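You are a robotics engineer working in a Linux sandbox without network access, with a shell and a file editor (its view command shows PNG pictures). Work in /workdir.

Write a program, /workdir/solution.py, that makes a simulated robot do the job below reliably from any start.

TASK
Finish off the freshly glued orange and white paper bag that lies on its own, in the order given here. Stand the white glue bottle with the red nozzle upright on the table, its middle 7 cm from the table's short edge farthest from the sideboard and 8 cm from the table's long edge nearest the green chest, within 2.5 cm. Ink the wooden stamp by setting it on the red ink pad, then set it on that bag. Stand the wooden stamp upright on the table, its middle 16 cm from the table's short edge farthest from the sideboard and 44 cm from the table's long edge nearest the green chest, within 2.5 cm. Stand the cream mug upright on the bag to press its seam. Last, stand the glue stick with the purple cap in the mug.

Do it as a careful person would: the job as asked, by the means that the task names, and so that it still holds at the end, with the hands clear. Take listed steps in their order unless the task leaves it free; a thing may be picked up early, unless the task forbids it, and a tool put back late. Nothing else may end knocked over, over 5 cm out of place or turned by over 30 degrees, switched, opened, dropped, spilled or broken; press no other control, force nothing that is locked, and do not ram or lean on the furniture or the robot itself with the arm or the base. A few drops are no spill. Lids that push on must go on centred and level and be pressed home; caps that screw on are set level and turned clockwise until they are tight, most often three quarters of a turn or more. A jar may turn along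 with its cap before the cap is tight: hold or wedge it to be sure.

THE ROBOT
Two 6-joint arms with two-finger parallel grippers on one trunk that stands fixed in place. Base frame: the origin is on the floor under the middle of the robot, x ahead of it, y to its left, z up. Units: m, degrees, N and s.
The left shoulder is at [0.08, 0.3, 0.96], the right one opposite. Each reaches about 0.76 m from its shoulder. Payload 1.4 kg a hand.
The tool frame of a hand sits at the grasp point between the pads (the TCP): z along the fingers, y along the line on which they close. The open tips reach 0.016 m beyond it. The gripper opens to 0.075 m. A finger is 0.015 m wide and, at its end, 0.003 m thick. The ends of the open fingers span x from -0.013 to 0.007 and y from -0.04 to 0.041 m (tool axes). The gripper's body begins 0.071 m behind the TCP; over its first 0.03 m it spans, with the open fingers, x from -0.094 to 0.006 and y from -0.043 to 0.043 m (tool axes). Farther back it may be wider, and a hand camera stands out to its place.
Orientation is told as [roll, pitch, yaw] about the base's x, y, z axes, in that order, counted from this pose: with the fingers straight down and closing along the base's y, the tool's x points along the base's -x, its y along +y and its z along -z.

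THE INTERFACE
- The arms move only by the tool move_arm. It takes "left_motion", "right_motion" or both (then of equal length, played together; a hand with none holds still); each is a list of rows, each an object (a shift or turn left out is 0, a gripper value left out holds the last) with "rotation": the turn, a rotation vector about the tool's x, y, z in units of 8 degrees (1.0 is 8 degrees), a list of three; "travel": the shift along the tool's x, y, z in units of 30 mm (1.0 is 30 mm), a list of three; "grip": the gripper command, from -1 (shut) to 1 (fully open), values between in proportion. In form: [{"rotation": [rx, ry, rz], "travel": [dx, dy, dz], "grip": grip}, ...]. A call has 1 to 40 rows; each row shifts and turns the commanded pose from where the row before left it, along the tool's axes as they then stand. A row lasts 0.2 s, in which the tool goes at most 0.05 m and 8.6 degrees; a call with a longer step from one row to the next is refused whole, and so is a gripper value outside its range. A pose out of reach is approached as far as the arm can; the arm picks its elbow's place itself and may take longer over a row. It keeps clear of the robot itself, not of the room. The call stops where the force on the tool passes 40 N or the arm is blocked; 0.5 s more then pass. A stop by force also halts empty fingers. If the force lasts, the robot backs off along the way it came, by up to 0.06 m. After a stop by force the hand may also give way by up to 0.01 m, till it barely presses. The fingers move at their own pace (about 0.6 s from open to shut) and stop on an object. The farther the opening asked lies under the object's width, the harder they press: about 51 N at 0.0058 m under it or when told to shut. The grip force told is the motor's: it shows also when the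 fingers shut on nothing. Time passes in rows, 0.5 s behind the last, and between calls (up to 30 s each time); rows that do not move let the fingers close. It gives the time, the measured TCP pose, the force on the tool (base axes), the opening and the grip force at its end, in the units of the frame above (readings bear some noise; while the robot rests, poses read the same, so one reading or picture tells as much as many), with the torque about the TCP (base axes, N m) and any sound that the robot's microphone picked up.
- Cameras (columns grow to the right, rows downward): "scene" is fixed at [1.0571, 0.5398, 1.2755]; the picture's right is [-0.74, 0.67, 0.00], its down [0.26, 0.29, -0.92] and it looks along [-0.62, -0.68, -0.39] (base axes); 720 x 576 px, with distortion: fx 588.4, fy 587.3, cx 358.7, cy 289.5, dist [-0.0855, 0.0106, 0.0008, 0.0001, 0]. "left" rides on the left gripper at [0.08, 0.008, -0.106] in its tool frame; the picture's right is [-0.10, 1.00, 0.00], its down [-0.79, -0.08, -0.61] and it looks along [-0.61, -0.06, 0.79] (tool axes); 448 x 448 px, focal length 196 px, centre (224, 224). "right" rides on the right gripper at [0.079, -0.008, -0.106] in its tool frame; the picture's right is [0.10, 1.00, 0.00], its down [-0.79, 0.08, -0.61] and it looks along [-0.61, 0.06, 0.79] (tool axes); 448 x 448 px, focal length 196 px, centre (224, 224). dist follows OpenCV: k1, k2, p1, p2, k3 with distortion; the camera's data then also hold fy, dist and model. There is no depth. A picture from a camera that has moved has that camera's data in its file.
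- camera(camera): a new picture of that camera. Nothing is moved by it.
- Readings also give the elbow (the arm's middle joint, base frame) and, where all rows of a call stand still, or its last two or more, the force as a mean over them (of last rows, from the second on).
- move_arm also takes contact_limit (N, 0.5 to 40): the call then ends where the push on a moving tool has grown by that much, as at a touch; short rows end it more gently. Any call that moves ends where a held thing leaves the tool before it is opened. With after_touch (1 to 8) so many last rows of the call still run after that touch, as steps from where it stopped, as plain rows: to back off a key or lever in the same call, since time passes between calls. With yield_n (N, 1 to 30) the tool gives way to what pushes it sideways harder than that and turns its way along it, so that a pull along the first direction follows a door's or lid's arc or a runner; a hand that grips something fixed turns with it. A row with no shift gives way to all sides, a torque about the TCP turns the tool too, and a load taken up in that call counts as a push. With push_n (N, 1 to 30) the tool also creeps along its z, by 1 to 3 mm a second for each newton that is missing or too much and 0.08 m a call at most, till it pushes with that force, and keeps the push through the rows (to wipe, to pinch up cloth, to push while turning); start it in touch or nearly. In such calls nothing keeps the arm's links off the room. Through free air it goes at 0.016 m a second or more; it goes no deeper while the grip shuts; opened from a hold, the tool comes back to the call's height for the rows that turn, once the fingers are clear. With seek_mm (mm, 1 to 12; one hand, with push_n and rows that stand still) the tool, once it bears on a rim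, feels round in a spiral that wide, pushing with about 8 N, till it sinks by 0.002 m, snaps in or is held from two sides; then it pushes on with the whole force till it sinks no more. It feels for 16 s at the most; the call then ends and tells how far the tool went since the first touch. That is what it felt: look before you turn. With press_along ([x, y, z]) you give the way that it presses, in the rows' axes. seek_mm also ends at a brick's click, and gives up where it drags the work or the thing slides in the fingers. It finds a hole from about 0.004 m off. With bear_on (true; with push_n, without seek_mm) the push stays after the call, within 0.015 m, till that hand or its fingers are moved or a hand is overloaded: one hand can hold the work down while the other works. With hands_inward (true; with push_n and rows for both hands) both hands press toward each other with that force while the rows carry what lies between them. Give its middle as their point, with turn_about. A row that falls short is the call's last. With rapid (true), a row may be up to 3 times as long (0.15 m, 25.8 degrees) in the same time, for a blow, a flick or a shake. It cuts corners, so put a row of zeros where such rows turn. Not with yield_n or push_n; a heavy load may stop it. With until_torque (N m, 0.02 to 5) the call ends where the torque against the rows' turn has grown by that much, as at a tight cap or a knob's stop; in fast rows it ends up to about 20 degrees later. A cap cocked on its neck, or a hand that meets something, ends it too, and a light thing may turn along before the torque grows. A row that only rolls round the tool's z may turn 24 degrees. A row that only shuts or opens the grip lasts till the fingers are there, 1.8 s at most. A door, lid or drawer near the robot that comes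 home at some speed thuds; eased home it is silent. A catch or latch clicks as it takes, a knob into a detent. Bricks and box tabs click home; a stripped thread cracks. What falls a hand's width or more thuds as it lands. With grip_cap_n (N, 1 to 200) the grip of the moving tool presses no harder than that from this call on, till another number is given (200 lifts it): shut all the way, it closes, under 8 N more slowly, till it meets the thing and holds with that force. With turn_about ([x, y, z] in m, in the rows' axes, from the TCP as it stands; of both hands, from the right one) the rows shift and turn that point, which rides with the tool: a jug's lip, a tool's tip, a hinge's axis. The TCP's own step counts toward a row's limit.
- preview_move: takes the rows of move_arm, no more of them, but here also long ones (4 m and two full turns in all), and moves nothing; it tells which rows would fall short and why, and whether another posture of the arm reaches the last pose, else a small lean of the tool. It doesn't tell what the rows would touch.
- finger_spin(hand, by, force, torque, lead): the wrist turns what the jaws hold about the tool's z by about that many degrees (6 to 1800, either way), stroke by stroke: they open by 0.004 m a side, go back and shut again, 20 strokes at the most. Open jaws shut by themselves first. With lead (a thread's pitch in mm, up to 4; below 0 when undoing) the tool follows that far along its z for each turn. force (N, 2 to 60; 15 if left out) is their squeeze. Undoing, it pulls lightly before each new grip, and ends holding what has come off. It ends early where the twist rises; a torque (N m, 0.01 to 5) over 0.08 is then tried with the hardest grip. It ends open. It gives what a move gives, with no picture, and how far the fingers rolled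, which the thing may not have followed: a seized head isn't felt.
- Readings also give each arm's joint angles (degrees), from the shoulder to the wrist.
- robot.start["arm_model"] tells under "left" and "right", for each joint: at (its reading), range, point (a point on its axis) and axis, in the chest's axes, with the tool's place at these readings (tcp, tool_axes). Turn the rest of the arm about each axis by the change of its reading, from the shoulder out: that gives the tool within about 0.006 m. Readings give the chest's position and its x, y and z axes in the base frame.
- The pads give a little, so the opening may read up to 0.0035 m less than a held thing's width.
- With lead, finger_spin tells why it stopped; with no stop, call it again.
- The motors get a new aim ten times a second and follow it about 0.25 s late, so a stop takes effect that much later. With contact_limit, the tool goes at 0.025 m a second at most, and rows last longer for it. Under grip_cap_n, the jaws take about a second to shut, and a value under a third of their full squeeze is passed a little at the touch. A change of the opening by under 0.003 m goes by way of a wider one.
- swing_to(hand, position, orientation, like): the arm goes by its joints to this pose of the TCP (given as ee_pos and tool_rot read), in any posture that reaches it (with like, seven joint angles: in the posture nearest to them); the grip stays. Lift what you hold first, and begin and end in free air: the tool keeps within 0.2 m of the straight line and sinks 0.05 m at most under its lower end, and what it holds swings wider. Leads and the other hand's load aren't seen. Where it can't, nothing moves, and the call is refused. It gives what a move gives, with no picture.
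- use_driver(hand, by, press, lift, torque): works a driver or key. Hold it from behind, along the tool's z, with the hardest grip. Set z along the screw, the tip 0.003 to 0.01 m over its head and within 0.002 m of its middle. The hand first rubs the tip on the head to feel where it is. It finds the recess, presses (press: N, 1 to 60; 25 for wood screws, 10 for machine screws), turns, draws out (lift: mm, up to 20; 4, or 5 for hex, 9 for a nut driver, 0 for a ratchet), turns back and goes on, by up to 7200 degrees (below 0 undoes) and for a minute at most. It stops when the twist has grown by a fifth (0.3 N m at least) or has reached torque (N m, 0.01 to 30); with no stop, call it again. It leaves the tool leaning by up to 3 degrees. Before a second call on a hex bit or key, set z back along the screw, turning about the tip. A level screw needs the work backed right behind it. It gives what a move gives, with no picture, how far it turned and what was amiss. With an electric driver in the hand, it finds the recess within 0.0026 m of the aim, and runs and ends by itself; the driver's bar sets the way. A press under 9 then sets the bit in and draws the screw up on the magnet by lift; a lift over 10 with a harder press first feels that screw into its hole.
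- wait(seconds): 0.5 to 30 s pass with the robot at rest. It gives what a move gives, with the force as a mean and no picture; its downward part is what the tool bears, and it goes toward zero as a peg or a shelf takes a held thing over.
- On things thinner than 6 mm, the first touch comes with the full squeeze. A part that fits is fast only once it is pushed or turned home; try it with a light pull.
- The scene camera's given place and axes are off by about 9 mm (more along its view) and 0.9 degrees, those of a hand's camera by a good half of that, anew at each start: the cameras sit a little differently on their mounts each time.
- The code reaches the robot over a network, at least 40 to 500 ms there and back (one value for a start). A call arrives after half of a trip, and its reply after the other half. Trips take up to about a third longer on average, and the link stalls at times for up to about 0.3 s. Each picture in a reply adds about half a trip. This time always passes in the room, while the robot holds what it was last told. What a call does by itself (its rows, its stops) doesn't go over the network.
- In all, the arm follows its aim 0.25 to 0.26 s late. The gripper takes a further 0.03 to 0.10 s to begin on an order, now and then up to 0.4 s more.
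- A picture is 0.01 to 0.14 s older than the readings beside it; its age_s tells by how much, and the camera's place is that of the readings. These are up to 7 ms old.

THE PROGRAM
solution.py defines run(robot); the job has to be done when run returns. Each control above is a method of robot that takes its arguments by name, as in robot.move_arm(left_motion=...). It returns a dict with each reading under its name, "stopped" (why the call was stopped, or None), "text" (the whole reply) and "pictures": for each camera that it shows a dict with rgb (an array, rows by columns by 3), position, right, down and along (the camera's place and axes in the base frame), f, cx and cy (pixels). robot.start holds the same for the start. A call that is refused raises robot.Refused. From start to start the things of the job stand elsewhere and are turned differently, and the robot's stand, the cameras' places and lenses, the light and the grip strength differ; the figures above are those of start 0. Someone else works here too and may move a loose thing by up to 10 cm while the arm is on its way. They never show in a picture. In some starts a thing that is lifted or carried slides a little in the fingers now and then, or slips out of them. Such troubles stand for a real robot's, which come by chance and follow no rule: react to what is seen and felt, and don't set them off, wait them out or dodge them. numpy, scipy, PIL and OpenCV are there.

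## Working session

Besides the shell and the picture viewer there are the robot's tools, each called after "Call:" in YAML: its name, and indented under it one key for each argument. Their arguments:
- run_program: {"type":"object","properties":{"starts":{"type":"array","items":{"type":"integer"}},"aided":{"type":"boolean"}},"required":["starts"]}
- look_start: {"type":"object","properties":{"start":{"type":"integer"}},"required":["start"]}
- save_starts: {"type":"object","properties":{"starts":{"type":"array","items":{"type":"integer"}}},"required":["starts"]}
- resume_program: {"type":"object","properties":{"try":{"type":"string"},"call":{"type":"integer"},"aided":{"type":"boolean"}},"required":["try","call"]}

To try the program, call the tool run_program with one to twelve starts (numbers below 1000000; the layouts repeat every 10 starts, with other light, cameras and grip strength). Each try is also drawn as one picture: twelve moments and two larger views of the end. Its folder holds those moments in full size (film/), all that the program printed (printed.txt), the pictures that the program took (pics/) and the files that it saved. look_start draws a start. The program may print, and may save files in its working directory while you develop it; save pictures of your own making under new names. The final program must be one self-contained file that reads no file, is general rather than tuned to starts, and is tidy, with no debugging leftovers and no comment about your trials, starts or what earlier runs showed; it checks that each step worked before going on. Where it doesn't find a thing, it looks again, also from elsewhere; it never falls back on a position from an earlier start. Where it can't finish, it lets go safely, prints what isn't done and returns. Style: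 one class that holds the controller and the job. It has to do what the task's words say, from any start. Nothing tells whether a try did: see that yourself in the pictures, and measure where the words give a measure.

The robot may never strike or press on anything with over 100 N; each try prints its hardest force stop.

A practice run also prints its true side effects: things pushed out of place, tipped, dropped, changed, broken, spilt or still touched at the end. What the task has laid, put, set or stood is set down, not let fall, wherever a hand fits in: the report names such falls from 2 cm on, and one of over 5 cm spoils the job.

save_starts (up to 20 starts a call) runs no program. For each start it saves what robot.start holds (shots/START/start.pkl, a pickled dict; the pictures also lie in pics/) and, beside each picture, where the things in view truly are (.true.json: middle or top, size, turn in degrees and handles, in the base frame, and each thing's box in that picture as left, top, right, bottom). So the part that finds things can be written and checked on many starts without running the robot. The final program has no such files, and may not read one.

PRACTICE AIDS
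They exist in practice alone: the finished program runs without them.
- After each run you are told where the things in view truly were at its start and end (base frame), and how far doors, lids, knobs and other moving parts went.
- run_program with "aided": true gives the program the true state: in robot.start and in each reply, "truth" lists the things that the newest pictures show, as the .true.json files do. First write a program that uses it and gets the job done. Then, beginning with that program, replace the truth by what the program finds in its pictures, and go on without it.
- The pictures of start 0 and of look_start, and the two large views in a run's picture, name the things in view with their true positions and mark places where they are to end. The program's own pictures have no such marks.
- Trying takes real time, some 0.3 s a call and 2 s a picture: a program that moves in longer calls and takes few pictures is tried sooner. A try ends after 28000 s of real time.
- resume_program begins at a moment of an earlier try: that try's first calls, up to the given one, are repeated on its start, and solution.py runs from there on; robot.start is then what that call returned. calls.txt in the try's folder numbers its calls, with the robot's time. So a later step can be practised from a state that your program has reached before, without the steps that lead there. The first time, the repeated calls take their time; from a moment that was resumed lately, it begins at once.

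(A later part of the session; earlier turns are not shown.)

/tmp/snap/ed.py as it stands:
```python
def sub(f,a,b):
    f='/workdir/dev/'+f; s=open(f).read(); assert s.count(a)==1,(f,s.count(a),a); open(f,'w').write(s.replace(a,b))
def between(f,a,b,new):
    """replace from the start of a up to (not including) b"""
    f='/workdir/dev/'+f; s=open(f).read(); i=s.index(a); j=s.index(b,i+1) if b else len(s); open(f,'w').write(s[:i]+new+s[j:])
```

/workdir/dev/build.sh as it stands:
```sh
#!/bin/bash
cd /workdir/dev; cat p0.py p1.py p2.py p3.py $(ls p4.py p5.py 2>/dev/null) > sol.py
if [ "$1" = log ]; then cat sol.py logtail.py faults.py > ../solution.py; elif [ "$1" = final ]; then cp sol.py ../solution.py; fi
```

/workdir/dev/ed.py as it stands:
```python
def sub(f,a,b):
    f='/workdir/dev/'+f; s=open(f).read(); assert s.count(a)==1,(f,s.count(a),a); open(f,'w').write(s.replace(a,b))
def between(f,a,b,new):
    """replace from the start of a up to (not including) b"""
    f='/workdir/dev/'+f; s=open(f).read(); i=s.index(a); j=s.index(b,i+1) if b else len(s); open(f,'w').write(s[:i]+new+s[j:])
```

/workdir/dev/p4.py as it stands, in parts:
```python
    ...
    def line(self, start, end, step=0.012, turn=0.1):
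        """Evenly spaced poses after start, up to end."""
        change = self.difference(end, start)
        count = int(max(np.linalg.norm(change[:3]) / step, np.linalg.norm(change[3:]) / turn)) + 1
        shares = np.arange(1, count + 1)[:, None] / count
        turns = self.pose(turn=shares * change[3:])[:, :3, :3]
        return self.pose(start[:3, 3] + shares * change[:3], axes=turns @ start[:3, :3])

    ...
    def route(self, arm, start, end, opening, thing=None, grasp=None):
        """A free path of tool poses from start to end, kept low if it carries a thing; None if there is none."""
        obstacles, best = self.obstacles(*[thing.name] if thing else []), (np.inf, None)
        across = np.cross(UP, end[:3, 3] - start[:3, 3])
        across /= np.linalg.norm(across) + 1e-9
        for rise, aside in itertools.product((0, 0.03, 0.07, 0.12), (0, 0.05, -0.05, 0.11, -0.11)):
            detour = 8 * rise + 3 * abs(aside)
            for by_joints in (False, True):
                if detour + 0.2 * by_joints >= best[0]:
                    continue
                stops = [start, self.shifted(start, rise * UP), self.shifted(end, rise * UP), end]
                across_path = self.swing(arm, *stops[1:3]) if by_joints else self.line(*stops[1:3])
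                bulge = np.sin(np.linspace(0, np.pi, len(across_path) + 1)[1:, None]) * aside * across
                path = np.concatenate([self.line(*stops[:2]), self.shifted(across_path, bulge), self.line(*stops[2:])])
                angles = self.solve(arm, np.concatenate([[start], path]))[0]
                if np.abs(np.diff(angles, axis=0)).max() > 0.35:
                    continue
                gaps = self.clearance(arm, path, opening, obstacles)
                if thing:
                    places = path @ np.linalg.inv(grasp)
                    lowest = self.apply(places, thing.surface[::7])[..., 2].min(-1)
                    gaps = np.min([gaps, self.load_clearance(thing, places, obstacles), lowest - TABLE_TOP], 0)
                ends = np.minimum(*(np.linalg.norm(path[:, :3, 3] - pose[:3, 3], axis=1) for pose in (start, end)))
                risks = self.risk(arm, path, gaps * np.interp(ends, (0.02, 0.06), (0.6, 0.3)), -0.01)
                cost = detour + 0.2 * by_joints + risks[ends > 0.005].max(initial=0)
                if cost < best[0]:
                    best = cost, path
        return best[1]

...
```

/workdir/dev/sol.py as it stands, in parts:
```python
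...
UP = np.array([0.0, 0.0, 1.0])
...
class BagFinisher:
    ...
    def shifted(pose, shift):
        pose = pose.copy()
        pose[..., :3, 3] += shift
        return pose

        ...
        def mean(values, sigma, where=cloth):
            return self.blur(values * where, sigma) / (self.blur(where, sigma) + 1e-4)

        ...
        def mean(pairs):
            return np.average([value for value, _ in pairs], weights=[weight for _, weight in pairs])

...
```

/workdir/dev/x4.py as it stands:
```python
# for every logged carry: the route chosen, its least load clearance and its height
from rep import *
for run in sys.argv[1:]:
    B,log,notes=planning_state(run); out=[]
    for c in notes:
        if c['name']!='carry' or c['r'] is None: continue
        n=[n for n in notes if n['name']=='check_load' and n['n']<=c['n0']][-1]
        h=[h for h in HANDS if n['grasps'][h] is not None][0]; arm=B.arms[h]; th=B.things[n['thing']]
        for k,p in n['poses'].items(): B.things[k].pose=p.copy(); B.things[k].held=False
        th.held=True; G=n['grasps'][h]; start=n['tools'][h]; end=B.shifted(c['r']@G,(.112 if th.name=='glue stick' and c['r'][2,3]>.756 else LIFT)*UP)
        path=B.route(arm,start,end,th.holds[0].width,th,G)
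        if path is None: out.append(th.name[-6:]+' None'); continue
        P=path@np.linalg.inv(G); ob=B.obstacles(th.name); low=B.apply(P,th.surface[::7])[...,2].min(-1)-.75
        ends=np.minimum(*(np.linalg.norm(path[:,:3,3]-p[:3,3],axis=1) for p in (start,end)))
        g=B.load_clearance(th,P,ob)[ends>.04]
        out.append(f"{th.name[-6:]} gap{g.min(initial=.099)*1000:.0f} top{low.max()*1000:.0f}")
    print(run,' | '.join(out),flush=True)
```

```bash
cd /workdir/dev; export OMP_NUM_THREADS=1 OPENBLAS_NUM_THREADS=1; python - <<'EOF'
from ed import *
sub('p4.py',"""                cost = detour + 0.2 * by_joints + risks[ends > 0.005].max(initial=0)
""","""                risks = np.where(ends > 0.005, risks, 0)
                cost = detour + 0.2 * by_joints + 0.6 * risks.max() + risks.mean()
""")
EOF
./build.sh; R="012_start203 012_start204 012_start300 012_start301"; S="012_start302 012_start305 012_start308 012_start309"; (timeout 500 python x4.py $R > /tmp/a.txt &) ; timeout 500 python x4.py $S > /tmp/b.txt; sleep 5; cat /tmp/a.txt /tmp/b.txt
```

```text
012_start203 bottle gap99 top35 | stamp gap25 top52 | stamp gap44 top76 | stamp gap40 top69 | mug gap40 top71 |  stick gap37 top154
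012_start204 bottle gap99 top35 | stamp gap25 top52 | stamp gap44 top78 | stamp gap40 top69 | mug gap31 top66 |  stick gap29 top154
012_start300 bottle gap99 top65 | stamp gap29 top52 | stamp gap44 top77 | stamp gap39 top69 | mug gap10 top39 |  stick gap36 top153
012_start301 bottle gap99 top35 | stamp gap40 top83 | stamp gap45 top82 | stamp gap39 top69 | mug gap26 top66 |  stick gap29 top130
012_start302 bottle gap99 top40 | stamp gap38 top82 | stamp gap42 top71 | stamp gap42 top71 | mug gap34 top107 |  stick gap11 top125
012_start305 bottle gap99 top35 | stamp gap20 top54 | stamp gap43 top74 | stamp gap39 top69 | mug gap39 top67 |  stick gap37 top154
012_start308 bottle gap21 top65 | bottle gap53 top105 | stamp gap27 top52 | stamp gap44 top77 | stamp gap38 top69 | mug gap28 top66 |  stick gap31 top154
012_start309 bottle gap99 top35 | stamp gap19 top51 | stamp gap43 top77 | stamp gap38 top69 | mug gap11 top66 |  stick gap38 top152
```

```bash
cd /workdir/dev; export OMP_NUM_THREADS=1 OPENBLAS_NUM_THREADS=1; python - <<'EOF'
from ed import *
sub('p4.py',"""        for rise, aside in itertools.product((0, 0.03, 0.07, 0.12), (0, 0.05, -0.05, 0.11, -0.11)):
            detour = 8 * rise + 3 * abs(aside)
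""","""        bulges = [aside * across for aside in (0, 0.05, -0.05, 0.11, -0.11)] + [0.035 * UP]
        for rise, bulge in itertools.product((0, 0.03, 0.07, 0.12), bulges):
            detour = 8 * (rise + bulge[2]) + 3 * np.linalg.norm(bulge[:2])
""")
sub('p4.py',"""                bulge = np.sin(np.linspace(0, np.pi, len(across_path) + 1)[1:, None]) * aside * across
                path = np.concatenate([self.line(*stops[:2]), self.shifted(across_path, bulge), self.line(*stops[2:])])
""","""                bow = np.sin(np.linspace(0, np.pi, len(across_path) + 1)[1:, None]) * bulge
                path = np.concatenate([self.line(*stops[:2]), self.shifted(across_path, bow), self.line(*stops[2:])])
""")
EOF
./build.sh; R="012_start203 012_start204 012_start300 012_start301"; S="012_start302 012_start305 012_start308 012_start309"; (timeout 500 python x4.py $R > /tmp/a.txt &) ; timeout 500 python x4.py $S > /tmp/b.txt; sleep 5; cat /tmp/a.txt /tmp/b.txt
```

```text
012_start203 bottle gap99 top35 | stamp gap25 top52 | stamp gap44 top76 | stamp gap40 top69 | mug gap40 top71 |  stick gap26 top126
012_start204 bottle gap99 top35 | stamp gap25 top52 | stamp gap37 top79 | stamp gap40 top69 | mug gap31 top66 |  stick gap29 top154
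012_start300 bottle gap99 top65 | stamp gap29 top52 | stamp gap34 top79 | stamp gap27 top81 | mug gap27 top68 |  stick gap36 top153
012_start301 bottle gap99 top35 | stamp gap40 top83 | stamp gap45 top82 | stamp gap39 top69 | mug gap24 top71 |  stick gap29 top130
012_start302 bottle gap99 top40 | stamp gap35 top76 | stamp gap42 top71 | stamp gap35 top87 | mug gap18 top99 |  stick gap11 top125
012_start305 bottle gap99 top35 | stamp gap43 top79 | stamp gap33 top77 | stamp gap25 top72 | mug gap39 top67 |  stick gap37 top154
012_start308 bottle gap21 top65 | bottle gap40 top81 | stamp gap27 top52 | stamp gap44 top77 | stamp gap38 top69 | mug gap27 top70 |  stick gap26 top127
012_start309 bottle gap99 top35 | stamp gap36 top77 | stamp gap43 top77 | stamp gap24 top72 | mug gap11 top66 |  stick gap38 top152
```

```bash
cd /workdir; dev/build.sh log; cat dev/faults.py
```

```text
# ---- development fault injection (not part of the final program)
import os as _os
_start = int(_os.getcwd().rsplit('start', 1)[1]) if 'start' in _os.getcwd() else 0
_rng = np.random.default_rng(_start)
_todo = []
if 1000 <= _start < 3000:
    _steps = ['stand the glue b', 'ink the stamp', 'stamp the bag', 'stand the stamp ', 'stand the mug on', 'stand the glue s']
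    _todo = [('move', _steps[i]) for i in _rng.permutation(6)[:3]] + [('support', _steps[_rng.choice([1, 2, 4, 5])])]
    if _start >= 2000: _todo = [('drop', _steps[[0, _rng.integers(1, 4), 4, 5][_start // 100 % 4]])]
_now = {'step': None, 'carry': False}
def _note(self, text):
    self.robot.log[0].setdefault('notes', []).append({'name': 'fault', 'n0': len(self.robot.log), 'n': len(self.robot.log), 'r': text, 'thing': None})
def _fake_move(self, thing):
    for _ in range(200):
        a, d = _rng.uniform(0, 7), _rng.uniform(0.025, 0.1)
        P = self.displaced(thing.pose, np.array([d * np.cos(a), d * np.sin(a), 0, 0, 0, _rng.uniform(-.3, .3)]))
        others = self.obstacles(thing.name, *(['bag', 'ink pad'] if not thing.flat else []))
        if (self.apply(np.linalg.inv(self.table) @ P, thing.surface)[:, :2].min() > 0.0 and (thing.flat or self.load_clearance(thing, P[None], others)[0] > -0.002)
                and min(np.linalg.norm(P[:2, 3] - arm.base[:2]) for arm in self.arms.values()) < 0.64):
            _note(self, f'belief of {thing.name} shifted {((P - thing.pose)[:2, 3] * 1000).round()}'); thing.pose = P; return
_attempt, _carry, _follow = BagFinisher.attempt, BagFinisher.carry, BagFinisher.follow
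def _attempt2(self, step):
    _now['step'] = step.text[:16]
    if ('move', _now['step']) in _todo:
        _todo.remove(('move', _now['step'])); _fake_move(self, step.thing)
    return _attempt(self, step)
def _carry2(self, arm, aim):
    if ('support', _now['step']) in _todo and aim().support:
        _todo.remove(('support', _now['step'])); _fake_move(self, self.things[aim().support])
    _now['carry'] = True
    return _carry(self, arm, aim)
def _follow2(self, arm, path, pace, boost=1):
    first, _now['carry'] = _now['carry'], False
    if first and ('drop', _now['step']) in _todo:
        _todo.remove(('drop', _now['step'])); k = max(1, int(len(path) * _rng.uniform(0.05, 0.95)))
        _follow(self, arm, path[:k], pace, boost); _note(self, f'drop {arm.load.name} at {k}/{len(path)} z{self.apply(arm.load.pose, arm.load.surface)[:, 2].min():.3f}')
        g = float(np.clip(2 * (arm.hold.width + 0.022) / FULL_OPENING - 1, -1, 1))
        self.robot.move_arm(**{arm.hand + '_motion': [{'grip': g}, {}, {}]})
        self.reading.update(self.robot.move_arm(**{arm.hand + '_motion': [{'grip': -1}, {}]}))
        self.feel_load(arm, afresh=True)
        return False
    return _follow(self, arm, path, pace, boost)
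BagFinisher.attempt, BagFinisher.carry, BagFinisher.follow = _attempt2, _carry2, _follow2
```

Call:
run_program:
  starts: [400,401,402,403,404,405,406,407,408,409,2104,2203]
  aided: true

```text
start 400: the program ran to its end; ended at 293 s after 189 calls; force stops 0; side effects: none; picture: runs/013_start400/film.png
truly, at the start (base frame, m): glue bottle middle [0.403, -0.238, 0.765], turned -87.0 degrees; rubber stamp middle [0.71, 0.074, 0.789], turned 0.0 degrees; ink pad top [0.653, -0.023, 0.764], turned -90.0 degrees; folded bag blank middle [0.379, -0.047, 0.751], its own corners [[0.348, 0.037, 0.751], [0.345, -0.112, 0.751], [0.33, -0.125, 0.751], [0.334, 0.038, 0.751]], 49% lying open; mug middle [0.759, -0.274, 0.797], turned 8.0 degrees; glue stick middle [0.531, -0.273, 0.798], turned 109.0 degrees; pressed-flat bag blank middle [0.422, 0.299, 0.754], its own corners [[0.517, 0.281, 0.754], [0.398, 0.393, 0.754], [0.327, 0.317, 0.754], [0.447, 0.206, 0.754]], 100% lying open; glue cap middle [0.354, -0.24, 0.765], turned -87.0 degrees; printed sheet middle [0.425, 0.254, 0.753], its own corners [[0.326, 0.372, 0.753], [0.298, 0.164, 0.753], [0.524, 0.135, 0.752], [0.552, 0.343, 0.752]], 100% lying open; printed sheet middle [0.426, 0.252, 0.753], its own corners [[0.326, 0.371, 0.753], [0.3, 0.162, 0.753], [0.526, 0.134, 0.753], [0.552, 0.343, 0.753]], 100% lying open; printed sheet middle [0.43, 0.256, 0.752], its own corners [[0.333, 0.377, 0.752], [0.302, 0.17, 0.752], [0.527, 0.136, 0.752], [0.558, 0.343, 0.751]], 100% lying open; printed sheet middle [0.428, 0.251, 0.752], its own corners [[0.327, 0.369, 0.752], [0.303, 0.16, 0.752], [0.529, 0.134, 0.752], [0.553, 0.343, 0.752]], 100% lying open; printed sheet middle [0.43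, 0.248, 0.751], its own corners [[0.332, 0.368, 0.751], [0.302, 0.16, 0.751], [0.528, 0.129, 0.751], [0.558, 0.337, 0.751]], 100% lying open; printed sheet middle [0.419, 0.244, 0.75], its own corners [[0.314, 0.358, 0.75], [0.297, 0.149, 0.75], [0.524, 0.131, 0.75], [0.541, 0.34, 0.75]], 100% lying open; glue nozzle middle [0.335, -0.242, 0.765], turned to -0.0 degrees (shut 0.0, open 180.0); plain sheet middle [0.413, 0.433, 0.808], its own corners [[0.288, 0.411, 0.797], [0.477, 0.322, 0.811], [0.539, 0.455, 0.799], [0.349, 0.544, 0.812]], 100% lying open
truly, at the end (base frame, m): glue bottle middle [0.372, -0.241, 0.799], turned 166.0 degrees; rubber stamp middle [0.732, -0.149, 0.789], turned -71.0 degrees; ink pad top [0.653, -0.023, 0.764], turned -90.0 degrees; folded bag blank middle [0.38, -0.048, 0.75], its own corners [[0.349, 0.036, 0.751], [0.347, -0.113, 0.751], [0.332, -0.127, 0.751], [0.335, 0.036, 0.751]], 49% lying open; mug middle [0.394, -0.027, 0.798], turned 70.0 degrees; glue stick middle [0.384, -0.045, 0.806], turned 166.0 degrees; plain sheet middle [0.413, 0.433, 0.808], its own corners [[0.288, 0.411, 0.797], [0.477, 0.322, 0.811], [0.539, 0.455, 0.799], [0.349, 0.544, 0.812]], 100% lying open; glue nozzle middle [0.371, -0.241, 0.868], turned to 0.0 degrees (shut 0.0, open 180.0); glue cap middle [0.372, -0.241, 0.849], turned 166.0 degrees; drink sachet middle [0.491, 0.414, 0.798], turned -91.0 degrees; drink sachet middle [0.49, 0.412, 0.789], turned -94.0 degrees; drink sachet middle [0.489, 0.414, 0.781], turned -88.0 degrees; drink sachet middle [0.488, 0.412, 0.773], turned -91.0 degrees; drink sachet middle [0.487, 0.414, 0.764], turned -94.0 degrees; wooden bowl middle [0.51, 0.502, 0.781], turned -90.0 degrees; pressed-flat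 bag blank middle [0.422, 0.299, 0.754], its own corners [[0.517, 0.281, 0.754], [0.398, 0.393, 0.754], [0.327, 0.317, 0.754], [0.447, 0.206, 0.754]], 100% lying open
truly, parts that move: glue nozzle turns from 0 (shut) to 180 (open) degrees: -0 at the start, -0 to -0 on the way, 0 at the end
calls 190 real 817

start 401: the program ran to its end; ended at 298 s after 193 calls; force stops 0; side effects: none; picture: runs/013_start401/film.png
truly, at the start (base frame, m): glue bottle middle [0.488, 0.082, 0.765], turned -42.0 degrees; rubber stamp middle [0.513, 0.534, 0.789], turned 45.0 degrees; ink pad top [0.513, 0.411, 0.764], turned -45.0 degrees; folded bag blank middle [0.337, 0.199, 0.751], its own corners [[0.255, 0.237, 0.751], [0.358, 0.13, 0.751], [0.357, 0.109, 0.751], [0.245, 0.228, 0.751]], 49% lying open; mug middle [0.691, 0.244, 0.797], turned -50.0 degrees; glue stick middle [0.568, 0.128, 0.798], turned -155.0 degrees; top bag of the finished pile middle [0.455, 0.325, 0.771], its own corners [[0.361, 0.326, 0.768], [0.497, 0.236, 0.772], [0.554, 0.321, 0.772], [0.418, 0.411, 0.767]], 100% lying open; second bag of the finished pile middle [0.458, 0.32, 0.77], its own corners [[0.365, 0.32, 0.767], [0.501, 0.231, 0.771], [0.557, 0.317, 0.771], [0.421, 0.406, 0.766]], 100% lying open; pressed-flat waffle bag middle [0.454, 0.293, 0.752], its own corners [[0.357, 0.29, 0.752], [0.498, 0.208, 0.752], [0.55, 0.296, 0.752], [0.409, 0.379, 0.752]], 100% lying open; pressed-flat waffle bag middle [0.452, 0.29, 0.751], its own corners [[0.355, 0.285, 0.751], [0.498, 0.206, 0.751], [0.548, 0.296, 0.751], [0.406, 0.375, 0.751]], 100% lying open; pressed-flat waffle bag middle [0.482, 0.288, 0.767], its own corners [[0.386, 0.284, 0.767], [0.527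, 0.203, 0.767], [0.578, 0.292, 0.766], [0.437, 0.373, 0.766]], 100% lying open; pressed-flat waffle bag middle [0.48, 0.288, 0.764], its own corners [[0.383, 0.287, 0.764], [0.522, 0.201, 0.764], [0.576, 0.289, 0.764], [0.437, 0.374, 0.764]], 100% lying open; pressed-flat waffle bag middle [0.473, 0.282, 0.761], its own corners [[0.377, 0.288, 0.761], [0.509, 0.192, 0.761], [0.57, 0.275, 0.76], [0.438, 0.371, 0.761]], 100% lying open; pressed-flat waffle bag middle [0.487, 0.293, 0.769], its own corners [[0.391, 0.286, 0.769], [0.534, 0.209, 0.769], [0.583, 0.299, 0.768], [0.439, 0.377, 0.768]], 100% lying open; pressed-flat waffle bag middle [0.47, 0.28, 0.759], its own corners [[0.374, 0.291, 0.759], [0.502, 0.189, 0.759], [0.566, 0.27, 0.758], [0.439, 0.371, 0.759]], 100% lying open; pressed-flat waffle bag middle [0.486, 0.29, 0.768], its own corners [[0.39, 0.284, 0.768], [0.533, 0.206, 0.768], [0.582, 0.296, 0.767], [0.439, 0.374, 0.767]], 100% lying open
truly, at the end (base frame, m): glue bottle middle [0.464, 0.059, 0.799], turned 13.0 degrees; rubber stamp middle [0.655, 0.374, 0.789], turned -28.0 degrees; ink pad top [0.513, 0.411, 0.764], turned -45.0 degrees; folded bag blank middle [0.335, 0.2, 0.75], its own corners [[0.254, 0.238, 0.751], [0.357, 0.13, 0.751], [0.356, 0.11, 0.751], [0.244, 0.228, 0.751]], 49% lying open; mug middle [0.355, 0.202, 0.798], turned -11.0 degrees; glue stick middle [0.333, 0.207, 0.806], turned 154.0 degrees; pressed-flat bag blank middle [0.27, 0.471, 0.765], its own corners [[0.184, 0.426, 0.769], [0.347, 0.412, 0.765], [0.356, 0.515, 0.759], [0.193, 0.529, 0.764]], 100% lying open; top blank of the fanned pile middle [0.267, 0.443, 0.769], its own corners [[0.179, 0.426, 0.771], [0.325, 0.399, 0.769], [0.336, 0.382, 0.77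], [0.176, 0.412, 0.772]], 52% lying open; pressed-flat bag blank middle [0.262, 0.442, 0.768], its own corners [[0.174, 0.402, 0.77], [0.335, 0.38, 0.768], [0.349, 0.481, 0.763], [0.188, 0.504, 0.766]], 100% lying open; pressed-flat bag blank middle [0.251, 0.451, 0.766], its own corners [[0.166, 0.405, 0.768], [0.328, 0.393, 0.766], [0.336, 0.496, 0.76], [0.173, 0.508, 0.763]], 100% lying open; pressed-flat bag blank middle [0.287, 0.484, 0.762], its own corners [[0.21, 0.426, 0.767], [0.373, 0.439, 0.76], [0.364, 0.542, 0.755], [0.202, 0.529, 0.761]], 100% lying open; pressed-flat bag blank middle [0.251, 0.442, 0.764], its own corners [[0.171, 0.388, 0.766], [0.334, 0.393, 0.764], [0.331, 0.496, 0.758], [0.168, 0.491, 0.762]], 100% lying open; pressed-flat bag blank middle [0.237, 0.438, 0.763], its own corners [[0.158, 0.383, 0.764], [0.321, 0.39, 0.764], [0.317, 0.492, 0.758], [0.154, 0.486, 0.76]], 100% lying open; pressed-flat bag blank middle [0.222, 0.443, 0.761], its own corners [[0.149, 0.38, 0.763], [0.31, 0.404, 0.762], [0.294, 0.506, 0.757], [0.133, 0.481, 0.758]], 100% lying open; pressed-flat bag blank middle [0.226, 0.428, 0.761], its own corners [[0.148, 0.37, 0.762], [0.311, 0.382, 0.762], [0.303, 0.485, 0.757], [0.141, 0.473, 0.757]], 100% lying open; pressed-flat bag blank middle [0.226, 0.423, 0.76], its own corners [[0.155, 0.358, 0.761], [0.315, 0.387, 0.761], [0.297, 0.488, 0.756], [0.137, 0.459, 0.757]], 100% lying open
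truly, parts that move: glue nozzle turns from 0 (shut) to 180 (open) degrees: -0 at the start, -0 to -0 on the way, 0 at the end
calls 194 real 792

start 402: the program ran to its end; ended at 333 s after 194 calls; force stops 0; side effects: none; picture: runs/013_start402/film.png
truly, at the start (base frame, m): glue bottle middle [0.353, -0.188, 0.765], turned -87.0 degrees; rubber stamp middle [0.642, 0.116, 0.789], turned 0.0 degrees; ink pad top [0.603, 0.027, 0.764], turned -90.0 degrees; folded bag blank middle [0.329, 0.003, 0.751], its own corners [[0.298, 0.087, 0.751], [0.295, -0.062, 0.751], [0.28, -0.075, 0.751], [0.284, 0.088, 0.751]], 49% lying open; mug middle [0.674, -0.219, 0.797], turned -1.0 degrees; glue stick middle [0.374, -0.124, 0.798], turned -112.0 degrees; glue nozzle middle [0.285, -0.192, 0.765], turned to -0.0 degrees (shut 0.0, open 180.0); glue cap middle [0.304, -0.19, 0.765], turned -87.0 degrees; printed sheet middle [0.376, 0.302, 0.753], its own corners [[0.276, 0.421, 0.753], [0.25, 0.212, 0.753], [0.476, 0.184, 0.753], [0.502, 0.393, 0.753]], 100% lying open; printed sheet middle [0.375, 0.303, 0.753], its own corners [[0.276, 0.422, 0.753], [0.248, 0.214, 0.753], [0.474, 0.184, 0.752], [0.502, 0.393, 0.752]], 100% lying open; printed sheet middle [0.369, 0.294, 0.75], its own corners [[0.264, 0.408, 0.75], [0.247, 0.199, 0.75], [0.474, 0.181, 0.75], [0.491, 0.39, 0.75]], 100% lying open; printed sheet middle [0.378, 0.301, 0.752], its own corners [[0.277, 0.419, 0.752], [0.253, 0.21, 0.752], [0.479, 0.184, 0.752], [0.503, 0.393, 0.752]], 100% lying open; printed sheet middle [0.38, 0.306, 0.752], its own corners [[0.283, 0.427, 0.752], [0.252, 0.219, 0.752], [0.477, 0.186, 0.752], [0.508, 0.393, 0.751]], 100% lying open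; pressed-flat bag blank middle [0.372, 0.349, 0.754], its own corners [[0.467, 0.331, 0.754], [0.348, 0.442, 0.754], [0.278, 0.367, 0.754], [0.397, 0.256, 0.754]], 100% lying open; pressed-flat bag blank middle [0.412, 0.243, 0.761], its own corners [[0.317, 0.257, 0.762], [0.44, 0.15, 0.762], [0.507, 0.228, 0.757], [0.384, 0.335, 0.757]], 100% lying open; pressed-flat bag blank middle [0.42, 0.256, 0.761], its own corners [[0.324, 0.263, 0.763], [0.455, 0.167, 0.762], [0.516, 0.249, 0.757], [0.385, 0.346, 0.758]], 100% lying open
truly, at the end (base frame, m): glue bottle middle [0.32, -0.19, 0.799], turned 46.0 degrees; rubber stamp middle [0.679, -0.099, 0.789], turned 166.0 degrees; ink pad top [0.603, 0.027, 0.764], turned -90.0 degrees; folded bag blank middle [0.33, 0.003, 0.75], its own corners [[0.299, 0.088, 0.751], [0.296, -0.061, 0.751], [0.281, -0.075, 0.751], [0.285, 0.088, 0.751]], 50% lying open; mug middle [0.347, 0.025, 0.798], turned 55.0 degrees; glue stick middle [0.336, 0.009, 0.806], turned -102.0 degrees; plain sheet middle [0.363, 0.483, 0.808], its own corners [[0.238, 0.461, 0.797], [0.427, 0.372, 0.811], [0.489, 0.505, 0.799], [0.299, 0.594, 0.812]], 100% lying open; drink sachet middle [0.441, 0.464, 0.798], turned -91.0 degrees; wafer pack middle [0.452, 0.57, 0.77], turned -25.0 degrees; wooden bowl middle [0.46, 0.552, 0.781], turned -90.0 degrees; pressed-flat bag blank middle [0.372, 0.349, 0.754], its own corners [[0.467, 0.331, 0.754], [0.348, 0.442, 0.754], [0.278, 0.367, 0.754], [0.397, 0.256, 0.754]], 100% lying open; wooden stick middle [0.512, 0.629, 0.82], turned -22.0 degrees; glue nozzle middle [0.32, -0.19, 0.868], turned to 0.0 degrees (shut 0.0, open 180.0); printed sheet middle [0.376, 0.302, 0.753], its own corners [[0.276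, 0.421, 0.753], [0.25, 0.212, 0.753], [0.476, 0.184, 0.753], [0.502, 0.393, 0.753]], 100% lying open; printed sheet middle [0.38, 0.306, 0.752], its own corners [[0.283, 0.427, 0.752], [0.252, 0.219, 0.752], [0.477, 0.186, 0.752], [0.508, 0.393, 0.751]], 100% lying open; printed sheet middle [0.369, 0.294, 0.75], its own corners [[0.264, 0.408, 0.75], [0.247, 0.199, 0.75], [0.474, 0.181, 0.75], [0.491, 0.39, 0.75]], 100% lying open
truly, parts that move: glue nozzle turns from 0 (shut) to 180 (open) degrees: -0 at the start, -0 to -0 on the way, 0 at the end
calls 195 real 861

start 403: the program ran to its end; ended at 321 s after 190 calls; force stops 0; side effects: none; picture: runs/013_start403/film.png
truly, at the start (base frame, m): glue bottle middle [0.353, -0.288, 0.765], turned -87.0 degrees; rubber stamp middle [0.6, 0.02, 0.789], turned 0.0 degrees; ink pad top [0.603, -0.073, 0.764], turned -90.0 degrees; folded bag blank middle [0.329, -0.097, 0.751], its own corners [[0.298, -0.013, 0.751], [0.295, -0.162, 0.751], [0.28, -0.175, 0.751], [0.284, -0.012, 0.751]], 49% lying open; mug middle [0.595, -0.314, 0.797], turned 85.0 degrees; glue stick middle [0.451, -0.341, 0.798], turned -92.0 degrees; plain sheet middle [0.363, 0.383, 0.808], its own corners [[0.238, 0.361, 0.797], [0.427, 0.272, 0.811], [0.489, 0.405, 0.799], [0.299, 0.494, 0.812]], 100% lying open; drink sachet middle [0.441, 0.364, 0.798], turned -91.0 degrees; drink sachet middle [0.44, 0.362, 0.789], turned -94.0 degrees; drink sachet middle [0.439, 0.364, 0.781], turned -88.0 degrees; drink sachet middle [0.438, 0.362, 0.773], turned -91.0 degrees; drink sachet middle [0.437, 0.364, 0.764], turned -94.0 degrees; pressed-flat bag blank middle [0.372, 0.249, 0.754], its own corners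 [[0.467, 0.231, 0.754], [0.348, 0.343, 0.754], [0.277, 0.267, 0.754], [0.397, 0.156, 0.754]], 100% lying open; glue cap middle [0.304, -0.29, 0.765], turned -87.0 degrees; jar lid middle [0.503, -0.269, 0.775], turned 59.0 degrees; glue nozzle middle [0.285, -0.292, 0.765], turned to -0.0 degrees (shut 0.0, open 180.0)
truly, at the end (base frame, m): glue bottle middle [0.317, -0.289, 0.799], turned 165.0 degrees; rubber stamp middle [0.678, -0.198, 0.789], turned -101.0 degrees; ink pad top [0.603, -0.072, 0.764], turned -90.0 degrees; folded bag blank middle [0.329, -0.097, 0.75], its own corners [[0.299, -0.012, 0.751], [0.296, -0.161, 0.751], [0.28, -0.175, 0.751], [0.285, -0.012, 0.751]], 49% lying open; mug middle [0.32, -0.083, 0.798], turned 135.0 degrees; glue stick middle [0.329, -0.095, 0.806], turned -77.0 degrees; glue nozzle middle [0.317, -0.289, 0.868], turned to 0.0 degrees (shut 0.0, open 180.0); plain sheet middle [0.363, 0.383, 0.808], its own corners [[0.238, 0.361, 0.797], [0.427, 0.272, 0.811], [0.489, 0.405, 0.799], [0.299, 0.494, 0.812]], 100% lying open; glue cap middle [0.317, -0.289, 0.849], turned 165.0 degrees; cracker pack middle [0.378, 0.455, 0.777], turned -15.0 degrees; wafer pack middle [0.452, 0.47, 0.77], turned -25.0 degrees; drink sachet middle [0.441, 0.364, 0.798], turned -91.0 degrees; wooden bowl middle [0.46, 0.452, 0.781], turned -90.0 degrees; drink sachet middle [0.44, 0.362, 0.789], turned -94.0 degrees; drink sachet middle [0.439, 0.364, 0.781], turned -88.0 degrees; drink sachet middle [0.438, 0.362, 0.773], turned -91.0 degrees
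truly, parts that move: glue nozzle turns from 0 (shut) to 180 (open) degrees: -0 at the start, -0 to -0 on the way, 0 at the end
calls 191 real 814

start 404: the program ran to its end; ended at 311 s after 188 calls; force stops 0; side effects: none; picture: runs/013_start404/film.png
truly, at the start (base frame, m): glue bottle middle [0.403, -0.288, 0.765], turned -87.0 degrees; rubber stamp middle [0.675, 0.018, 0.789], turned 0.0 degrees; ink pad top [0.653, -0.073, 0.764], turned -90.0 degrees; folded bag blank middle [0.379, -0.097, 0.751], its own corners [[0.348, -0.013, 0.751], [0.345, -0.162, 0.751], [0.33, -0.175, 0.751], [0.334, -0.012, 0.751]], 49% lying open; mug middle [0.753, -0.319, 0.797], turned 19.0 degrees; glue stick middle [0.488, -0.274, 0.798], turned 10.0 degrees; plain sheet middle [0.413, 0.383, 0.808], its own corners [[0.288, 0.361, 0.797], [0.477, 0.272, 0.811], [0.539, 0.405, 0.799], [0.349, 0.494, 0.812]], 100% lying open; glue cap middle [0.354, -0.29, 0.765], turned -87.0 degrees; glue nozzle middle [0.335, -0.292, 0.765], turned to -0.0 degrees (shut 0.0, open 180.0); pressed-flat bag blank middle [0.422, 0.249, 0.754], its own corners [[0.517, 0.231, 0.754], [0.398, 0.343, 0.754], [0.327, 0.267, 0.754], [0.447, 0.156, 0.754]], 100% lying open; drink sachet middle [0.491, 0.364, 0.798], turned -91.0 degrees; drink sachet middle [0.49, 0.362, 0.789], turned -94.0 degrees; drink sachet middle [0.489, 0.364, 0.781], turned -88.0 degrees; drink sachet middle [0.488, 0.362, 0.773], turned -91.0 degrees; printed sheet middle [0.425, 0.204, 0.753], its own corners [[0.326, 0.322, 0.753], [0.298, 0.114, 0.753], [0.524, 0.085, 0.752], [0.552, 0.293, 0.752]], 100% lying open; printed sheet middle [0.43, 0.206, 0.752], its own corners [[0.333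, 0.327, 0.752], [0.302, 0.12, 0.752], [0.527, 0.086, 0.752], [0.558, 0.293, 0.751]], 100% lying open
truly, at the end (base frame, m): glue bottle middle [0.375, -0.293, 0.799], turned 16.0 degrees; rubber stamp middle [0.732, -0.195, 0.789], turned 3.0 degrees; ink pad top [0.653, -0.072, 0.764], turned -90.0 degrees; folded bag blank middle [0.375, -0.096, 0.75], its own corners [[0.346, -0.011, 0.751], [0.34, -0.16, 0.751], [0.325, -0.174, 0.751], [0.332, -0.011, 0.751]], 50% lying open; mug middle [0.381, -0.077, 0.798], turned 107.0 degrees; glue stick middle [0.383, -0.096, 0.806], turned -7.0 degrees; glue nozzle middle [0.375, -0.293, 0.868], turned to 0.0 degrees (shut 0.0, open 180.0); glue cap middle [0.375, -0.293, 0.849], turned 16.0 degrees; plain sheet middle [0.413, 0.383, 0.808], its own corners [[0.288, 0.361, 0.797], [0.477, 0.272, 0.811], [0.539, 0.405, 0.799], [0.349, 0.494, 0.812]], 100% lying open; cracker pack middle [0.428, 0.455, 0.777], turned -15.0 degrees; wafer pack middle [0.502, 0.47, 0.77], turned -25.0 degrees; drink sachet middle [0.491, 0.364, 0.798], turned -91.0 degrees; drink sachet middle [0.49, 0.362, 0.789], turned -94.0 degrees; wooden bowl middle [0.51, 0.452, 0.781], turned -90.0 degrees; drink sachet middle [0.489, 0.364, 0.781], turned -88.0 degrees; drink sachet middle [0.488, 0.362, 0.773], turned -91.0 degrees
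truly, parts that move: glue nozzle turns from 0 (shut) to 180 (open) degrees: -0 at the start, -0 to -0 on the way, 0 at the end
calls 189 real 853

start 405: the program ran to its end; ended at 300 s after 197 calls; force stops 0; side effects: none; picture: runs/013_start405/film.png
truly, at the start (base frame, m): glue bottle middle [0.353, -0.188, 0.765], turned -87.0 degrees; rubber stamp middle [0.629, 0.111, 0.789], turned 0.0 degrees; ink pad top [0.603, 0.027, 0.764], turned -90.0 degrees; folded bag blank middle [0.329, 0.003, 0.751], its own corners [[0.298, 0.087, 0.751], [0.295, -0.062, 0.751], [0.28, -0.075, 0.751], [0.284, 0.088, 0.751]], 49% lying open; mug middle [0.639, -0.21, 0.797], turned -78.0 degrees; glue stick middle [0.503, -0.225, 0.798], turned -139.0 degrees; glue nozzle middle [0.285, -0.192, 0.765], turned to -0.0 degrees (shut 0.0, open 180.0); glue cap middle [0.304, -0.19, 0.765], turned -87.0 degrees; printed sheet middle [0.376, 0.302, 0.753], its own corners [[0.276, 0.421, 0.753], [0.25, 0.212, 0.753], [0.476, 0.184, 0.753], [0.502, 0.393, 0.753]], 100% lying open; printed sheet middle [0.375, 0.303, 0.753], its own corners [[0.276, 0.422, 0.753], [0.248, 0.214, 0.753], [0.474, 0.184, 0.752], [0.502, 0.393, 0.752]], 100% lying open; printed sheet middle [0.369, 0.294, 0.75], its own corners [[0.264, 0.408, 0.75], [0.247, 0.199, 0.75], [0.474, 0.181, 0.75], [0.491, 0.39, 0.75]], 100% lying open; printed sheet middle [0.378, 0.301, 0.752], its own corners [[0.277, 0.419, 0.752], [0.253, 0.21, 0.752], [0.479, 0.184, 0.752], [0.503, 0.393, 0.752]], 100% lying open; pressed-flat bag blank middle [0.372, 0.349, 0.754], its own corners [[0.467, 0.331, 0.754], [0.348, 0.442, 0.754], [0.278, 0.367, 0.754], [0.397, 0.256, 0.754]], 100%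 lying open; printed sheet middle [0.38, 0.306, 0.752], its own corners [[0.283, 0.427, 0.752], [0.252, 0.219, 0.752], [0.477, 0.186, 0.752], [0.508, 0.393, 0.751]], 100% lying open; plain sheet middle [0.363, 0.483, 0.808], its own corners [[0.238, 0.461, 0.797], [0.427, 0.372, 0.811], [0.489, 0.505, 0.799], [0.299, 0.594, 0.812]], 100% lying open; pressed-flat bag blank middle [0.412, 0.243, 0.761], its own corners [[0.317, 0.257, 0.762], [0.44, 0.15, 0.762], [0.507, 0.228, 0.757], [0.384, 0.335, 0.757]], 100% lying open
truly, at the end (base frame, m): glue bottle middle [0.317, -0.191, 0.799], turned -180.0 degrees; rubber stamp middle [0.683, -0.096, 0.789], turned -166.0 degrees; ink pad top [0.603, 0.027, 0.764], turned -90.0 degrees; folded bag blank middle [0.329, 0.004, 0.75], its own corners [[0.299, 0.088, 0.751], [0.295, -0.061, 0.751], [0.28, -0.074, 0.751], [0.285, 0.089, 0.751]], 49% lying open; mug middle [0.344, -0.009, 0.798], turned -56.0 degrees; glue stick middle [0.332, 0.004, 0.806], turned -101.0 degrees; plain sheet middle [0.363, 0.483, 0.808], its own corners [[0.238, 0.461, 0.797], [0.427, 0.372, 0.811], [0.489, 0.505, 0.799], [0.299, 0.594, 0.812]], 100% lying open; drink sachet middle [0.441, 0.464, 0.798], turned -91.0 degrees; wafer pack middle [0.452, 0.57, 0.77], turned -25.0 degrees; pressed-flat bag blank middle [0.372, 0.349, 0.754], its own corners [[0.467, 0.331, 0.754], [0.348, 0.442, 0.754], [0.278, 0.367, 0.754], [0.397, 0.256, 0.754]], 100% lying open; wooden bowl middle [0.46, 0.552, 0.781], turned -90.0 degrees; glue nozzle middle [0.317, -0.191, 0.868], turned to 0.0 degrees (shut 0.0, open 180.0); wooden stick middle [0.512, 0.629, 0.82], turned -22.0 degrees; glue cap middle [0.317, -0.191, 0.849], turned -180.0 degrees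; printed sheet middle [0.376, 0.302, 0.753], its own corners [[0.276, 0.421, 0.753], [0.25, 0.212, 0.753], [0.476, 0.184, 0.753], [0.502, 0.393, 0.753]], 100% lying open; printed sheet middle [0.38, 0.306, 0.752], its own corners [[0.283, 0.427, 0.752], [0.252, 0.219, 0.752], [0.477, 0.186, 0.752], [0.508, 0.393, 0.751]], 100% lying open
truly, parts that move: glue nozzle turns from 0 (shut) to 180 (open) degrees: -0 at the start, -0 to -0 on the way, 0 at the end
calls 198 real 812

start 406: the program ran to its end; ended at 393 s after 190 calls; force stops 0; side effects: none; picture: runs/013_start406/film.png
truly, at the start (base frame, m): glue bottle middle [0.353, -0.238, 0.765], turned -87.0 degrees; rubber stamp middle [0.66, 0.063, 0.789], turned 0.0 degrees; ink pad top [0.603, -0.023, 0.764], turned -90.0 degrees; folded bag blank middle [0.329, -0.047, 0.751], its own corners [[0.298, 0.037, 0.751], [0.295, -0.112, 0.751], [0.28, -0.125, 0.751], [0.284, 0.038, 0.751]], 49% lying open; mug middle [0.726, -0.254, 0.797], turned -40.0 degrees; glue stick middle [0.496, -0.281, 0.798], turned -143.0 degrees; plain sheet middle [0.363, 0.433, 0.808], its own corners [[0.238, 0.411, 0.797], [0.427, 0.322, 0.811], [0.489, 0.455, 0.799], [0.299, 0.544, 0.812]], 100% lying open; glue nozzle middle [0.285, -0.242, 0.765], turned to -0.0 degrees (shut 0.0, open 180.0); glue cap middle [0.304, -0.24, 0.765], turned -87.0 degrees; pressed-flat bag blank middle [0.372, 0.299, 0.754], its own corners [[0.467, 0.281, 0.754], [0.348, 0.392, 0.754], [0.278, 0.317, 0.754], [0.397, 0.206, 0.754]], 100% lying open; printed sheet middle [0.376, 0.252, 0.753], its own corners [[0.276, 0.371, 0.753], [0.25, 0.162, 0.753], [0.476, 0.134, 0.753], [0.502, 0.343, 0.753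]], 100% lying open; printed sheet middle [0.375, 0.253, 0.753], its own corners [[0.276, 0.372, 0.753], [0.248, 0.164, 0.753], [0.474, 0.134, 0.752], [0.502, 0.343, 0.752]], 100% lying open; printed sheet middle [0.378, 0.251, 0.752], its own corners [[0.277, 0.369, 0.752], [0.253, 0.16, 0.752], [0.479, 0.134, 0.752], [0.503, 0.343, 0.752]], 100% lying open; drink sachet middle [0.441, 0.414, 0.798], turned -91.0 degrees; printed sheet middle [0.38, 0.256, 0.752], its own corners [[0.283, 0.377, 0.752], [0.252, 0.169, 0.752], [0.477, 0.136, 0.752], [0.508, 0.343, 0.751]], 100% lying open; printed sheet middle [0.369, 0.244, 0.75], its own corners [[0.264, 0.358, 0.75], [0.247, 0.149, 0.75], [0.474, 0.131, 0.75], [0.491, 0.34, 0.75]], 100% lying open
truly, at the end (base frame, m): glue bottle middle [0.318, -0.242, 0.799], turned 179.0 degrees; rubber stamp middle [0.676, -0.155, 0.789], turned -150.0 degrees; ink pad top [0.603, -0.023, 0.764], turned -90.0 degrees; folded bag blank middle [0.337, -0.058, 0.75], its own corners [[0.303, 0.025, 0.751], [0.306, -0.124, 0.751], [0.291, -0.138, 0.751], [0.289, 0.025, 0.751]], 48% lying open; mug middle [0.349, -0.035, 0.798], turned 72.0 degrees; glue stick middle [0.341, -0.05, 0.806], turned -111.0 degrees; plain sheet middle [0.363, 0.433, 0.808], its own corners [[0.238, 0.411, 0.797], [0.427, 0.322, 0.811], [0.489, 0.455, 0.799], [0.299, 0.544, 0.812]], 100% lying open; cracker pack middle [0.378, 0.505, 0.777], turned -15.0 degrees; drink sachet middle [0.441, 0.414, 0.798], turned -91.0 degrees; drink sachet middle [0.44, 0.412, 0.789], turned -94.0 degrees; glue nozzle middle [0.318, -0.241, 0.868], turned to 0.0 degrees (shut 0.0, open 180.0); drink sachet middle [0.439, 0.414, 0.781], turned -88.0 degrees; wafer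 pack middle [0.452, 0.52, 0.77], turned -25.0 degrees; drink sachet middle [0.438, 0.412, 0.773], turned -91.0 degrees; glue cap middle [0.318, -0.242, 0.849], turned 179.0 degrees; wooden bowl middle [0.46, 0.502, 0.781], turned -90.0 degrees
truly, parts that move: glue nozzle turns from 0 (shut) to 180 (open) degrees: -0 at the start, -0 to -0 on the way, 0 at the end
calls 191 real 925

start 407: the program ran to its end; ended at 334 s after 189 calls; force stops 0; side effects: none; picture: runs/013_start407/film.png
truly, at the start (base frame, m): glue bottle middle [0.353, -0.238, 0.765], turned -87.0 degrees; rubber stamp middle [0.704, 0.064, 0.789], turned 0.0 degrees; ink pad top [0.603, -0.023, 0.764], turned -90.0 degrees; folded bag blank middle [0.329, -0.047, 0.751], its own corners [[0.298, 0.037, 0.751], [0.295, -0.112, 0.751], [0.28, -0.125, 0.751], [0.284, 0.038, 0.751]], 49% lying open; mug middle [0.689, -0.252, 0.797], turned 162.0 degrees; glue stick middle [0.49, -0.283, 0.798], turned -23.0 degrees; pressed-flat bag blank middle [0.372, 0.299, 0.754], its own corners [[0.467, 0.281, 0.754], [0.348, 0.393, 0.754], [0.277, 0.317, 0.754], [0.397, 0.206, 0.754]], 100% lying open; printed sheet middle [0.38, 0.256, 0.752], its own corners [[0.283, 0.377, 0.752], [0.252, 0.17, 0.752], [0.477, 0.136, 0.752], [0.508, 0.343, 0.751]], 100% lying open; printed sheet middle [0.376, 0.252, 0.753], its own corners [[0.276, 0.371, 0.753], [0.25, 0.162, 0.753], [0.476, 0.134, 0.753], [0.502, 0.343, 0.753]], 100% lying open; printed sheet middle [0.375, 0.254, 0.753], its own corners [[0.276, 0.372, 0.753], [0.248, 0.164, 0.753], [0.474, 0.135, 0.752], [0.502, 0.343, 0.752]], 100% lying open; printed sheet middle [0.378, 0.251, 0.752], its own corners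 [[0.277, 0.369, 0.752], [0.253, 0.16, 0.752], [0.479, 0.134, 0.752], [0.503, 0.343, 0.752]], 100% lying open; drink sachet middle [0.441, 0.414, 0.798], turned -91.0 degrees; printed sheet middle [0.369, 0.244, 0.75], its own corners [[0.264, 0.358, 0.75], [0.247, 0.149, 0.75], [0.474, 0.131, 0.75], [0.491, 0.34, 0.75]], 100% lying open; drink sachet middle [0.44, 0.412, 0.789], turned -94.0 degrees; plain sheet middle [0.363, 0.433, 0.808], its own corners [[0.238, 0.411, 0.797], [0.427, 0.322, 0.811], [0.489, 0.455, 0.799], [0.299, 0.544, 0.812]], 100% lying open; drink sachet middle [0.439, 0.414, 0.781], turned -88.0 degrees
truly, at the end (base frame, m): glue bottle middle [0.324, -0.244, 0.799], turned 179.0 degrees; rubber stamp middle [0.679, -0.149, 0.789], turned -104.0 degrees; ink pad top [0.603, -0.022, 0.764], turned -90.0 degrees; folded bag blank middle [0.331, -0.048, 0.75], its own corners [[0.299, 0.036, 0.751], [0.298, -0.113, 0.751], [0.282, -0.126, 0.751], [0.285, 0.037, 0.751]], 49% lying open; mug middle [0.327, -0.051, 0.798], turned -148.0 degrees; glue stick middle [0.341, -0.041, 0.806], turned 9.0 degrees; plain sheet middle [0.363, 0.433, 0.808], its own corners [[0.238, 0.411, 0.797], [0.427, 0.322, 0.811], [0.489, 0.455, 0.799], [0.299, 0.544, 0.812]], 100% lying open; drink sachet middle [0.441, 0.414, 0.798], turned -91.0 degrees; drink sachet middle [0.44, 0.412, 0.789], turned -94.0 degrees; drink sachet middle [0.439, 0.414, 0.781], turned -88.0 degrees; glue nozzle middle [0.323, -0.244, 0.868], turned to 0.0 degrees (shut 0.0, open 180.0); wafer pack middle [0.452, 0.52, 0.77], turned -25.0 degrees; drink sachet middle [0.438, 0.412, 0.773], turned -91.0 degrees; glue cap middle [0.324, -0.244, 0.849], turned 179.0 degrees; wooden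 bowl middle [0.46, 0.502, 0.781], turned -90.0 degrees; drink sachet middle [0.437, 0.414, 0.764], turned -94.0 degrees
truly, parts that move: glue nozzle turns from 0 (shut) to 180 (open) degrees: -0 at the start, -0 to -0 on the way, 0 at the end
calls 190 real 862

start 408: the program ran to its end; ended at 394 s after 220 calls; force stops 0; side effects: none; picture: runs/013_start408/film.png
truly, at the start (base frame, m): glue bottle middle [0.303, -0.238, 0.765], turned -87.0 degrees; rubber stamp middle [0.547, 0.072, 0.789], turned 0.0 degrees; ink pad top [0.553, -0.023, 0.764], turned -90.0 degrees; folded bag blank middle [0.279, -0.047, 0.751], its own corners [[0.248, 0.037, 0.751], [0.245, -0.112, 0.751], [0.23, -0.125, 0.751], [0.234, 0.038, 0.751]], 49% lying open; mug middle [0.614, -0.266, 0.797], turned -94.0 degrees; glue stick middle [0.396, -0.237, 0.798], turned -138.0 degrees; plain sheet middle [0.313, 0.433, 0.808], its own corners [[0.188, 0.411, 0.797], [0.377, 0.322, 0.811], [0.439, 0.455, 0.799], [0.249, 0.544, 0.812]], 100% lying open; glue cap middle [0.254, -0.24, 0.765], turned -87.0 degrees; drink sachet middle [0.391, 0.414, 0.798], turned -91.0 degrees; glue nozzle middle [0.235, -0.242, 0.765], turned to -0.0 degrees (shut 0.0, open 180.0); pressed-flat bag blank middle [0.322, 0.299, 0.754], its own corners [[0.417, 0.281, 0.754], [0.298, 0.392, 0.754], [0.228, 0.317, 0.754], [0.347, 0.206, 0.754]], 100% lying open; drink sachet middle [0.39, 0.412, 0.789], turned -94.0 degrees; printed sheet middle [0.326, 0.252, 0.753], its own corners [[0.226, 0.371, 0.753], [0.2, 0.162, 0.753], [0.426, 0.134, 0.753], [0.452, 0.343, 0.753]], 100% lying open; printed sheet middle [0.325, 0.253, 0.753], its own corners [[0.226, 0.372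, 0.753], [0.198, 0.164, 0.753], [0.424, 0.134, 0.752], [0.452, 0.343, 0.752]], 100% lying open; printed sheet middle [0.33, 0.256, 0.752], its own corners [[0.233, 0.377, 0.752], [0.202, 0.169, 0.752], [0.427, 0.136, 0.752], [0.458, 0.343, 0.751]], 100% lying open; printed sheet middle [0.328, 0.251, 0.752], its own corners [[0.227, 0.369, 0.752], [0.203, 0.16, 0.752], [0.429, 0.134, 0.752], [0.453, 0.343, 0.752]], 100% lying open
truly, at the end (base frame, m): glue bottle middle [0.271, -0.245, 0.799], turned -168.0 degrees; rubber stamp middle [0.627, -0.151, 0.789], turned 179.0 degrees; ink pad top [0.553, -0.023, 0.764], turned -90.0 degrees; folded bag blank middle [0.278, -0.045, 0.75], its own corners [[0.247, 0.039, 0.751], [0.246, -0.11, 0.751], [0.23, -0.124, 0.751], [0.233, 0.039, 0.751]], 48% lying open; mug middle [0.295, -0.058, 0.798], turned -49.0 degrees; glue stick middle [0.283, -0.045, 0.806], turned -153.0 degrees; plain sheet middle [0.313, 0.433, 0.808], its own corners [[0.188, 0.411, 0.797], [0.377, 0.322, 0.811], [0.439, 0.455, 0.799], [0.249, 0.544, 0.812]], 100% lying open; cracker pack middle [0.328, 0.505, 0.777], turned -15.0 degrees; drink sachet middle [0.391, 0.414, 0.798], turned -91.0 degrees; drink sachet middle [0.39, 0.412, 0.789], turned -94.0 degrees; drink sachet middle [0.389, 0.414, 0.781], turned -88.0 degrees; wafer pack middle [0.402, 0.52, 0.77], turned -25.0 degrees; wooden bowl middle [0.41, 0.502, 0.781], turned -90.0 degrees; wooden stick middle [0.462, 0.579, 0.82], turned -22.0 degrees; glue nozzle middle [0.271, -0.245, 0.868], turned to 0.0 degrees (shut 0.0, open 180.0); glue cap middle [0.271, -0.245, 0.849], turned -168.0 degrees
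truly, parts that move: glue nozzle turns from 0 (shut) to 180 (open) degrees: -0 at the start, -0 to -0 on the way, 0 at the end
calls 221 real 1054

start 409: the program ran to its end; ended at 320 s after 195 calls; force stops 0; side effects: none; picture: runs/013_start409/film.png
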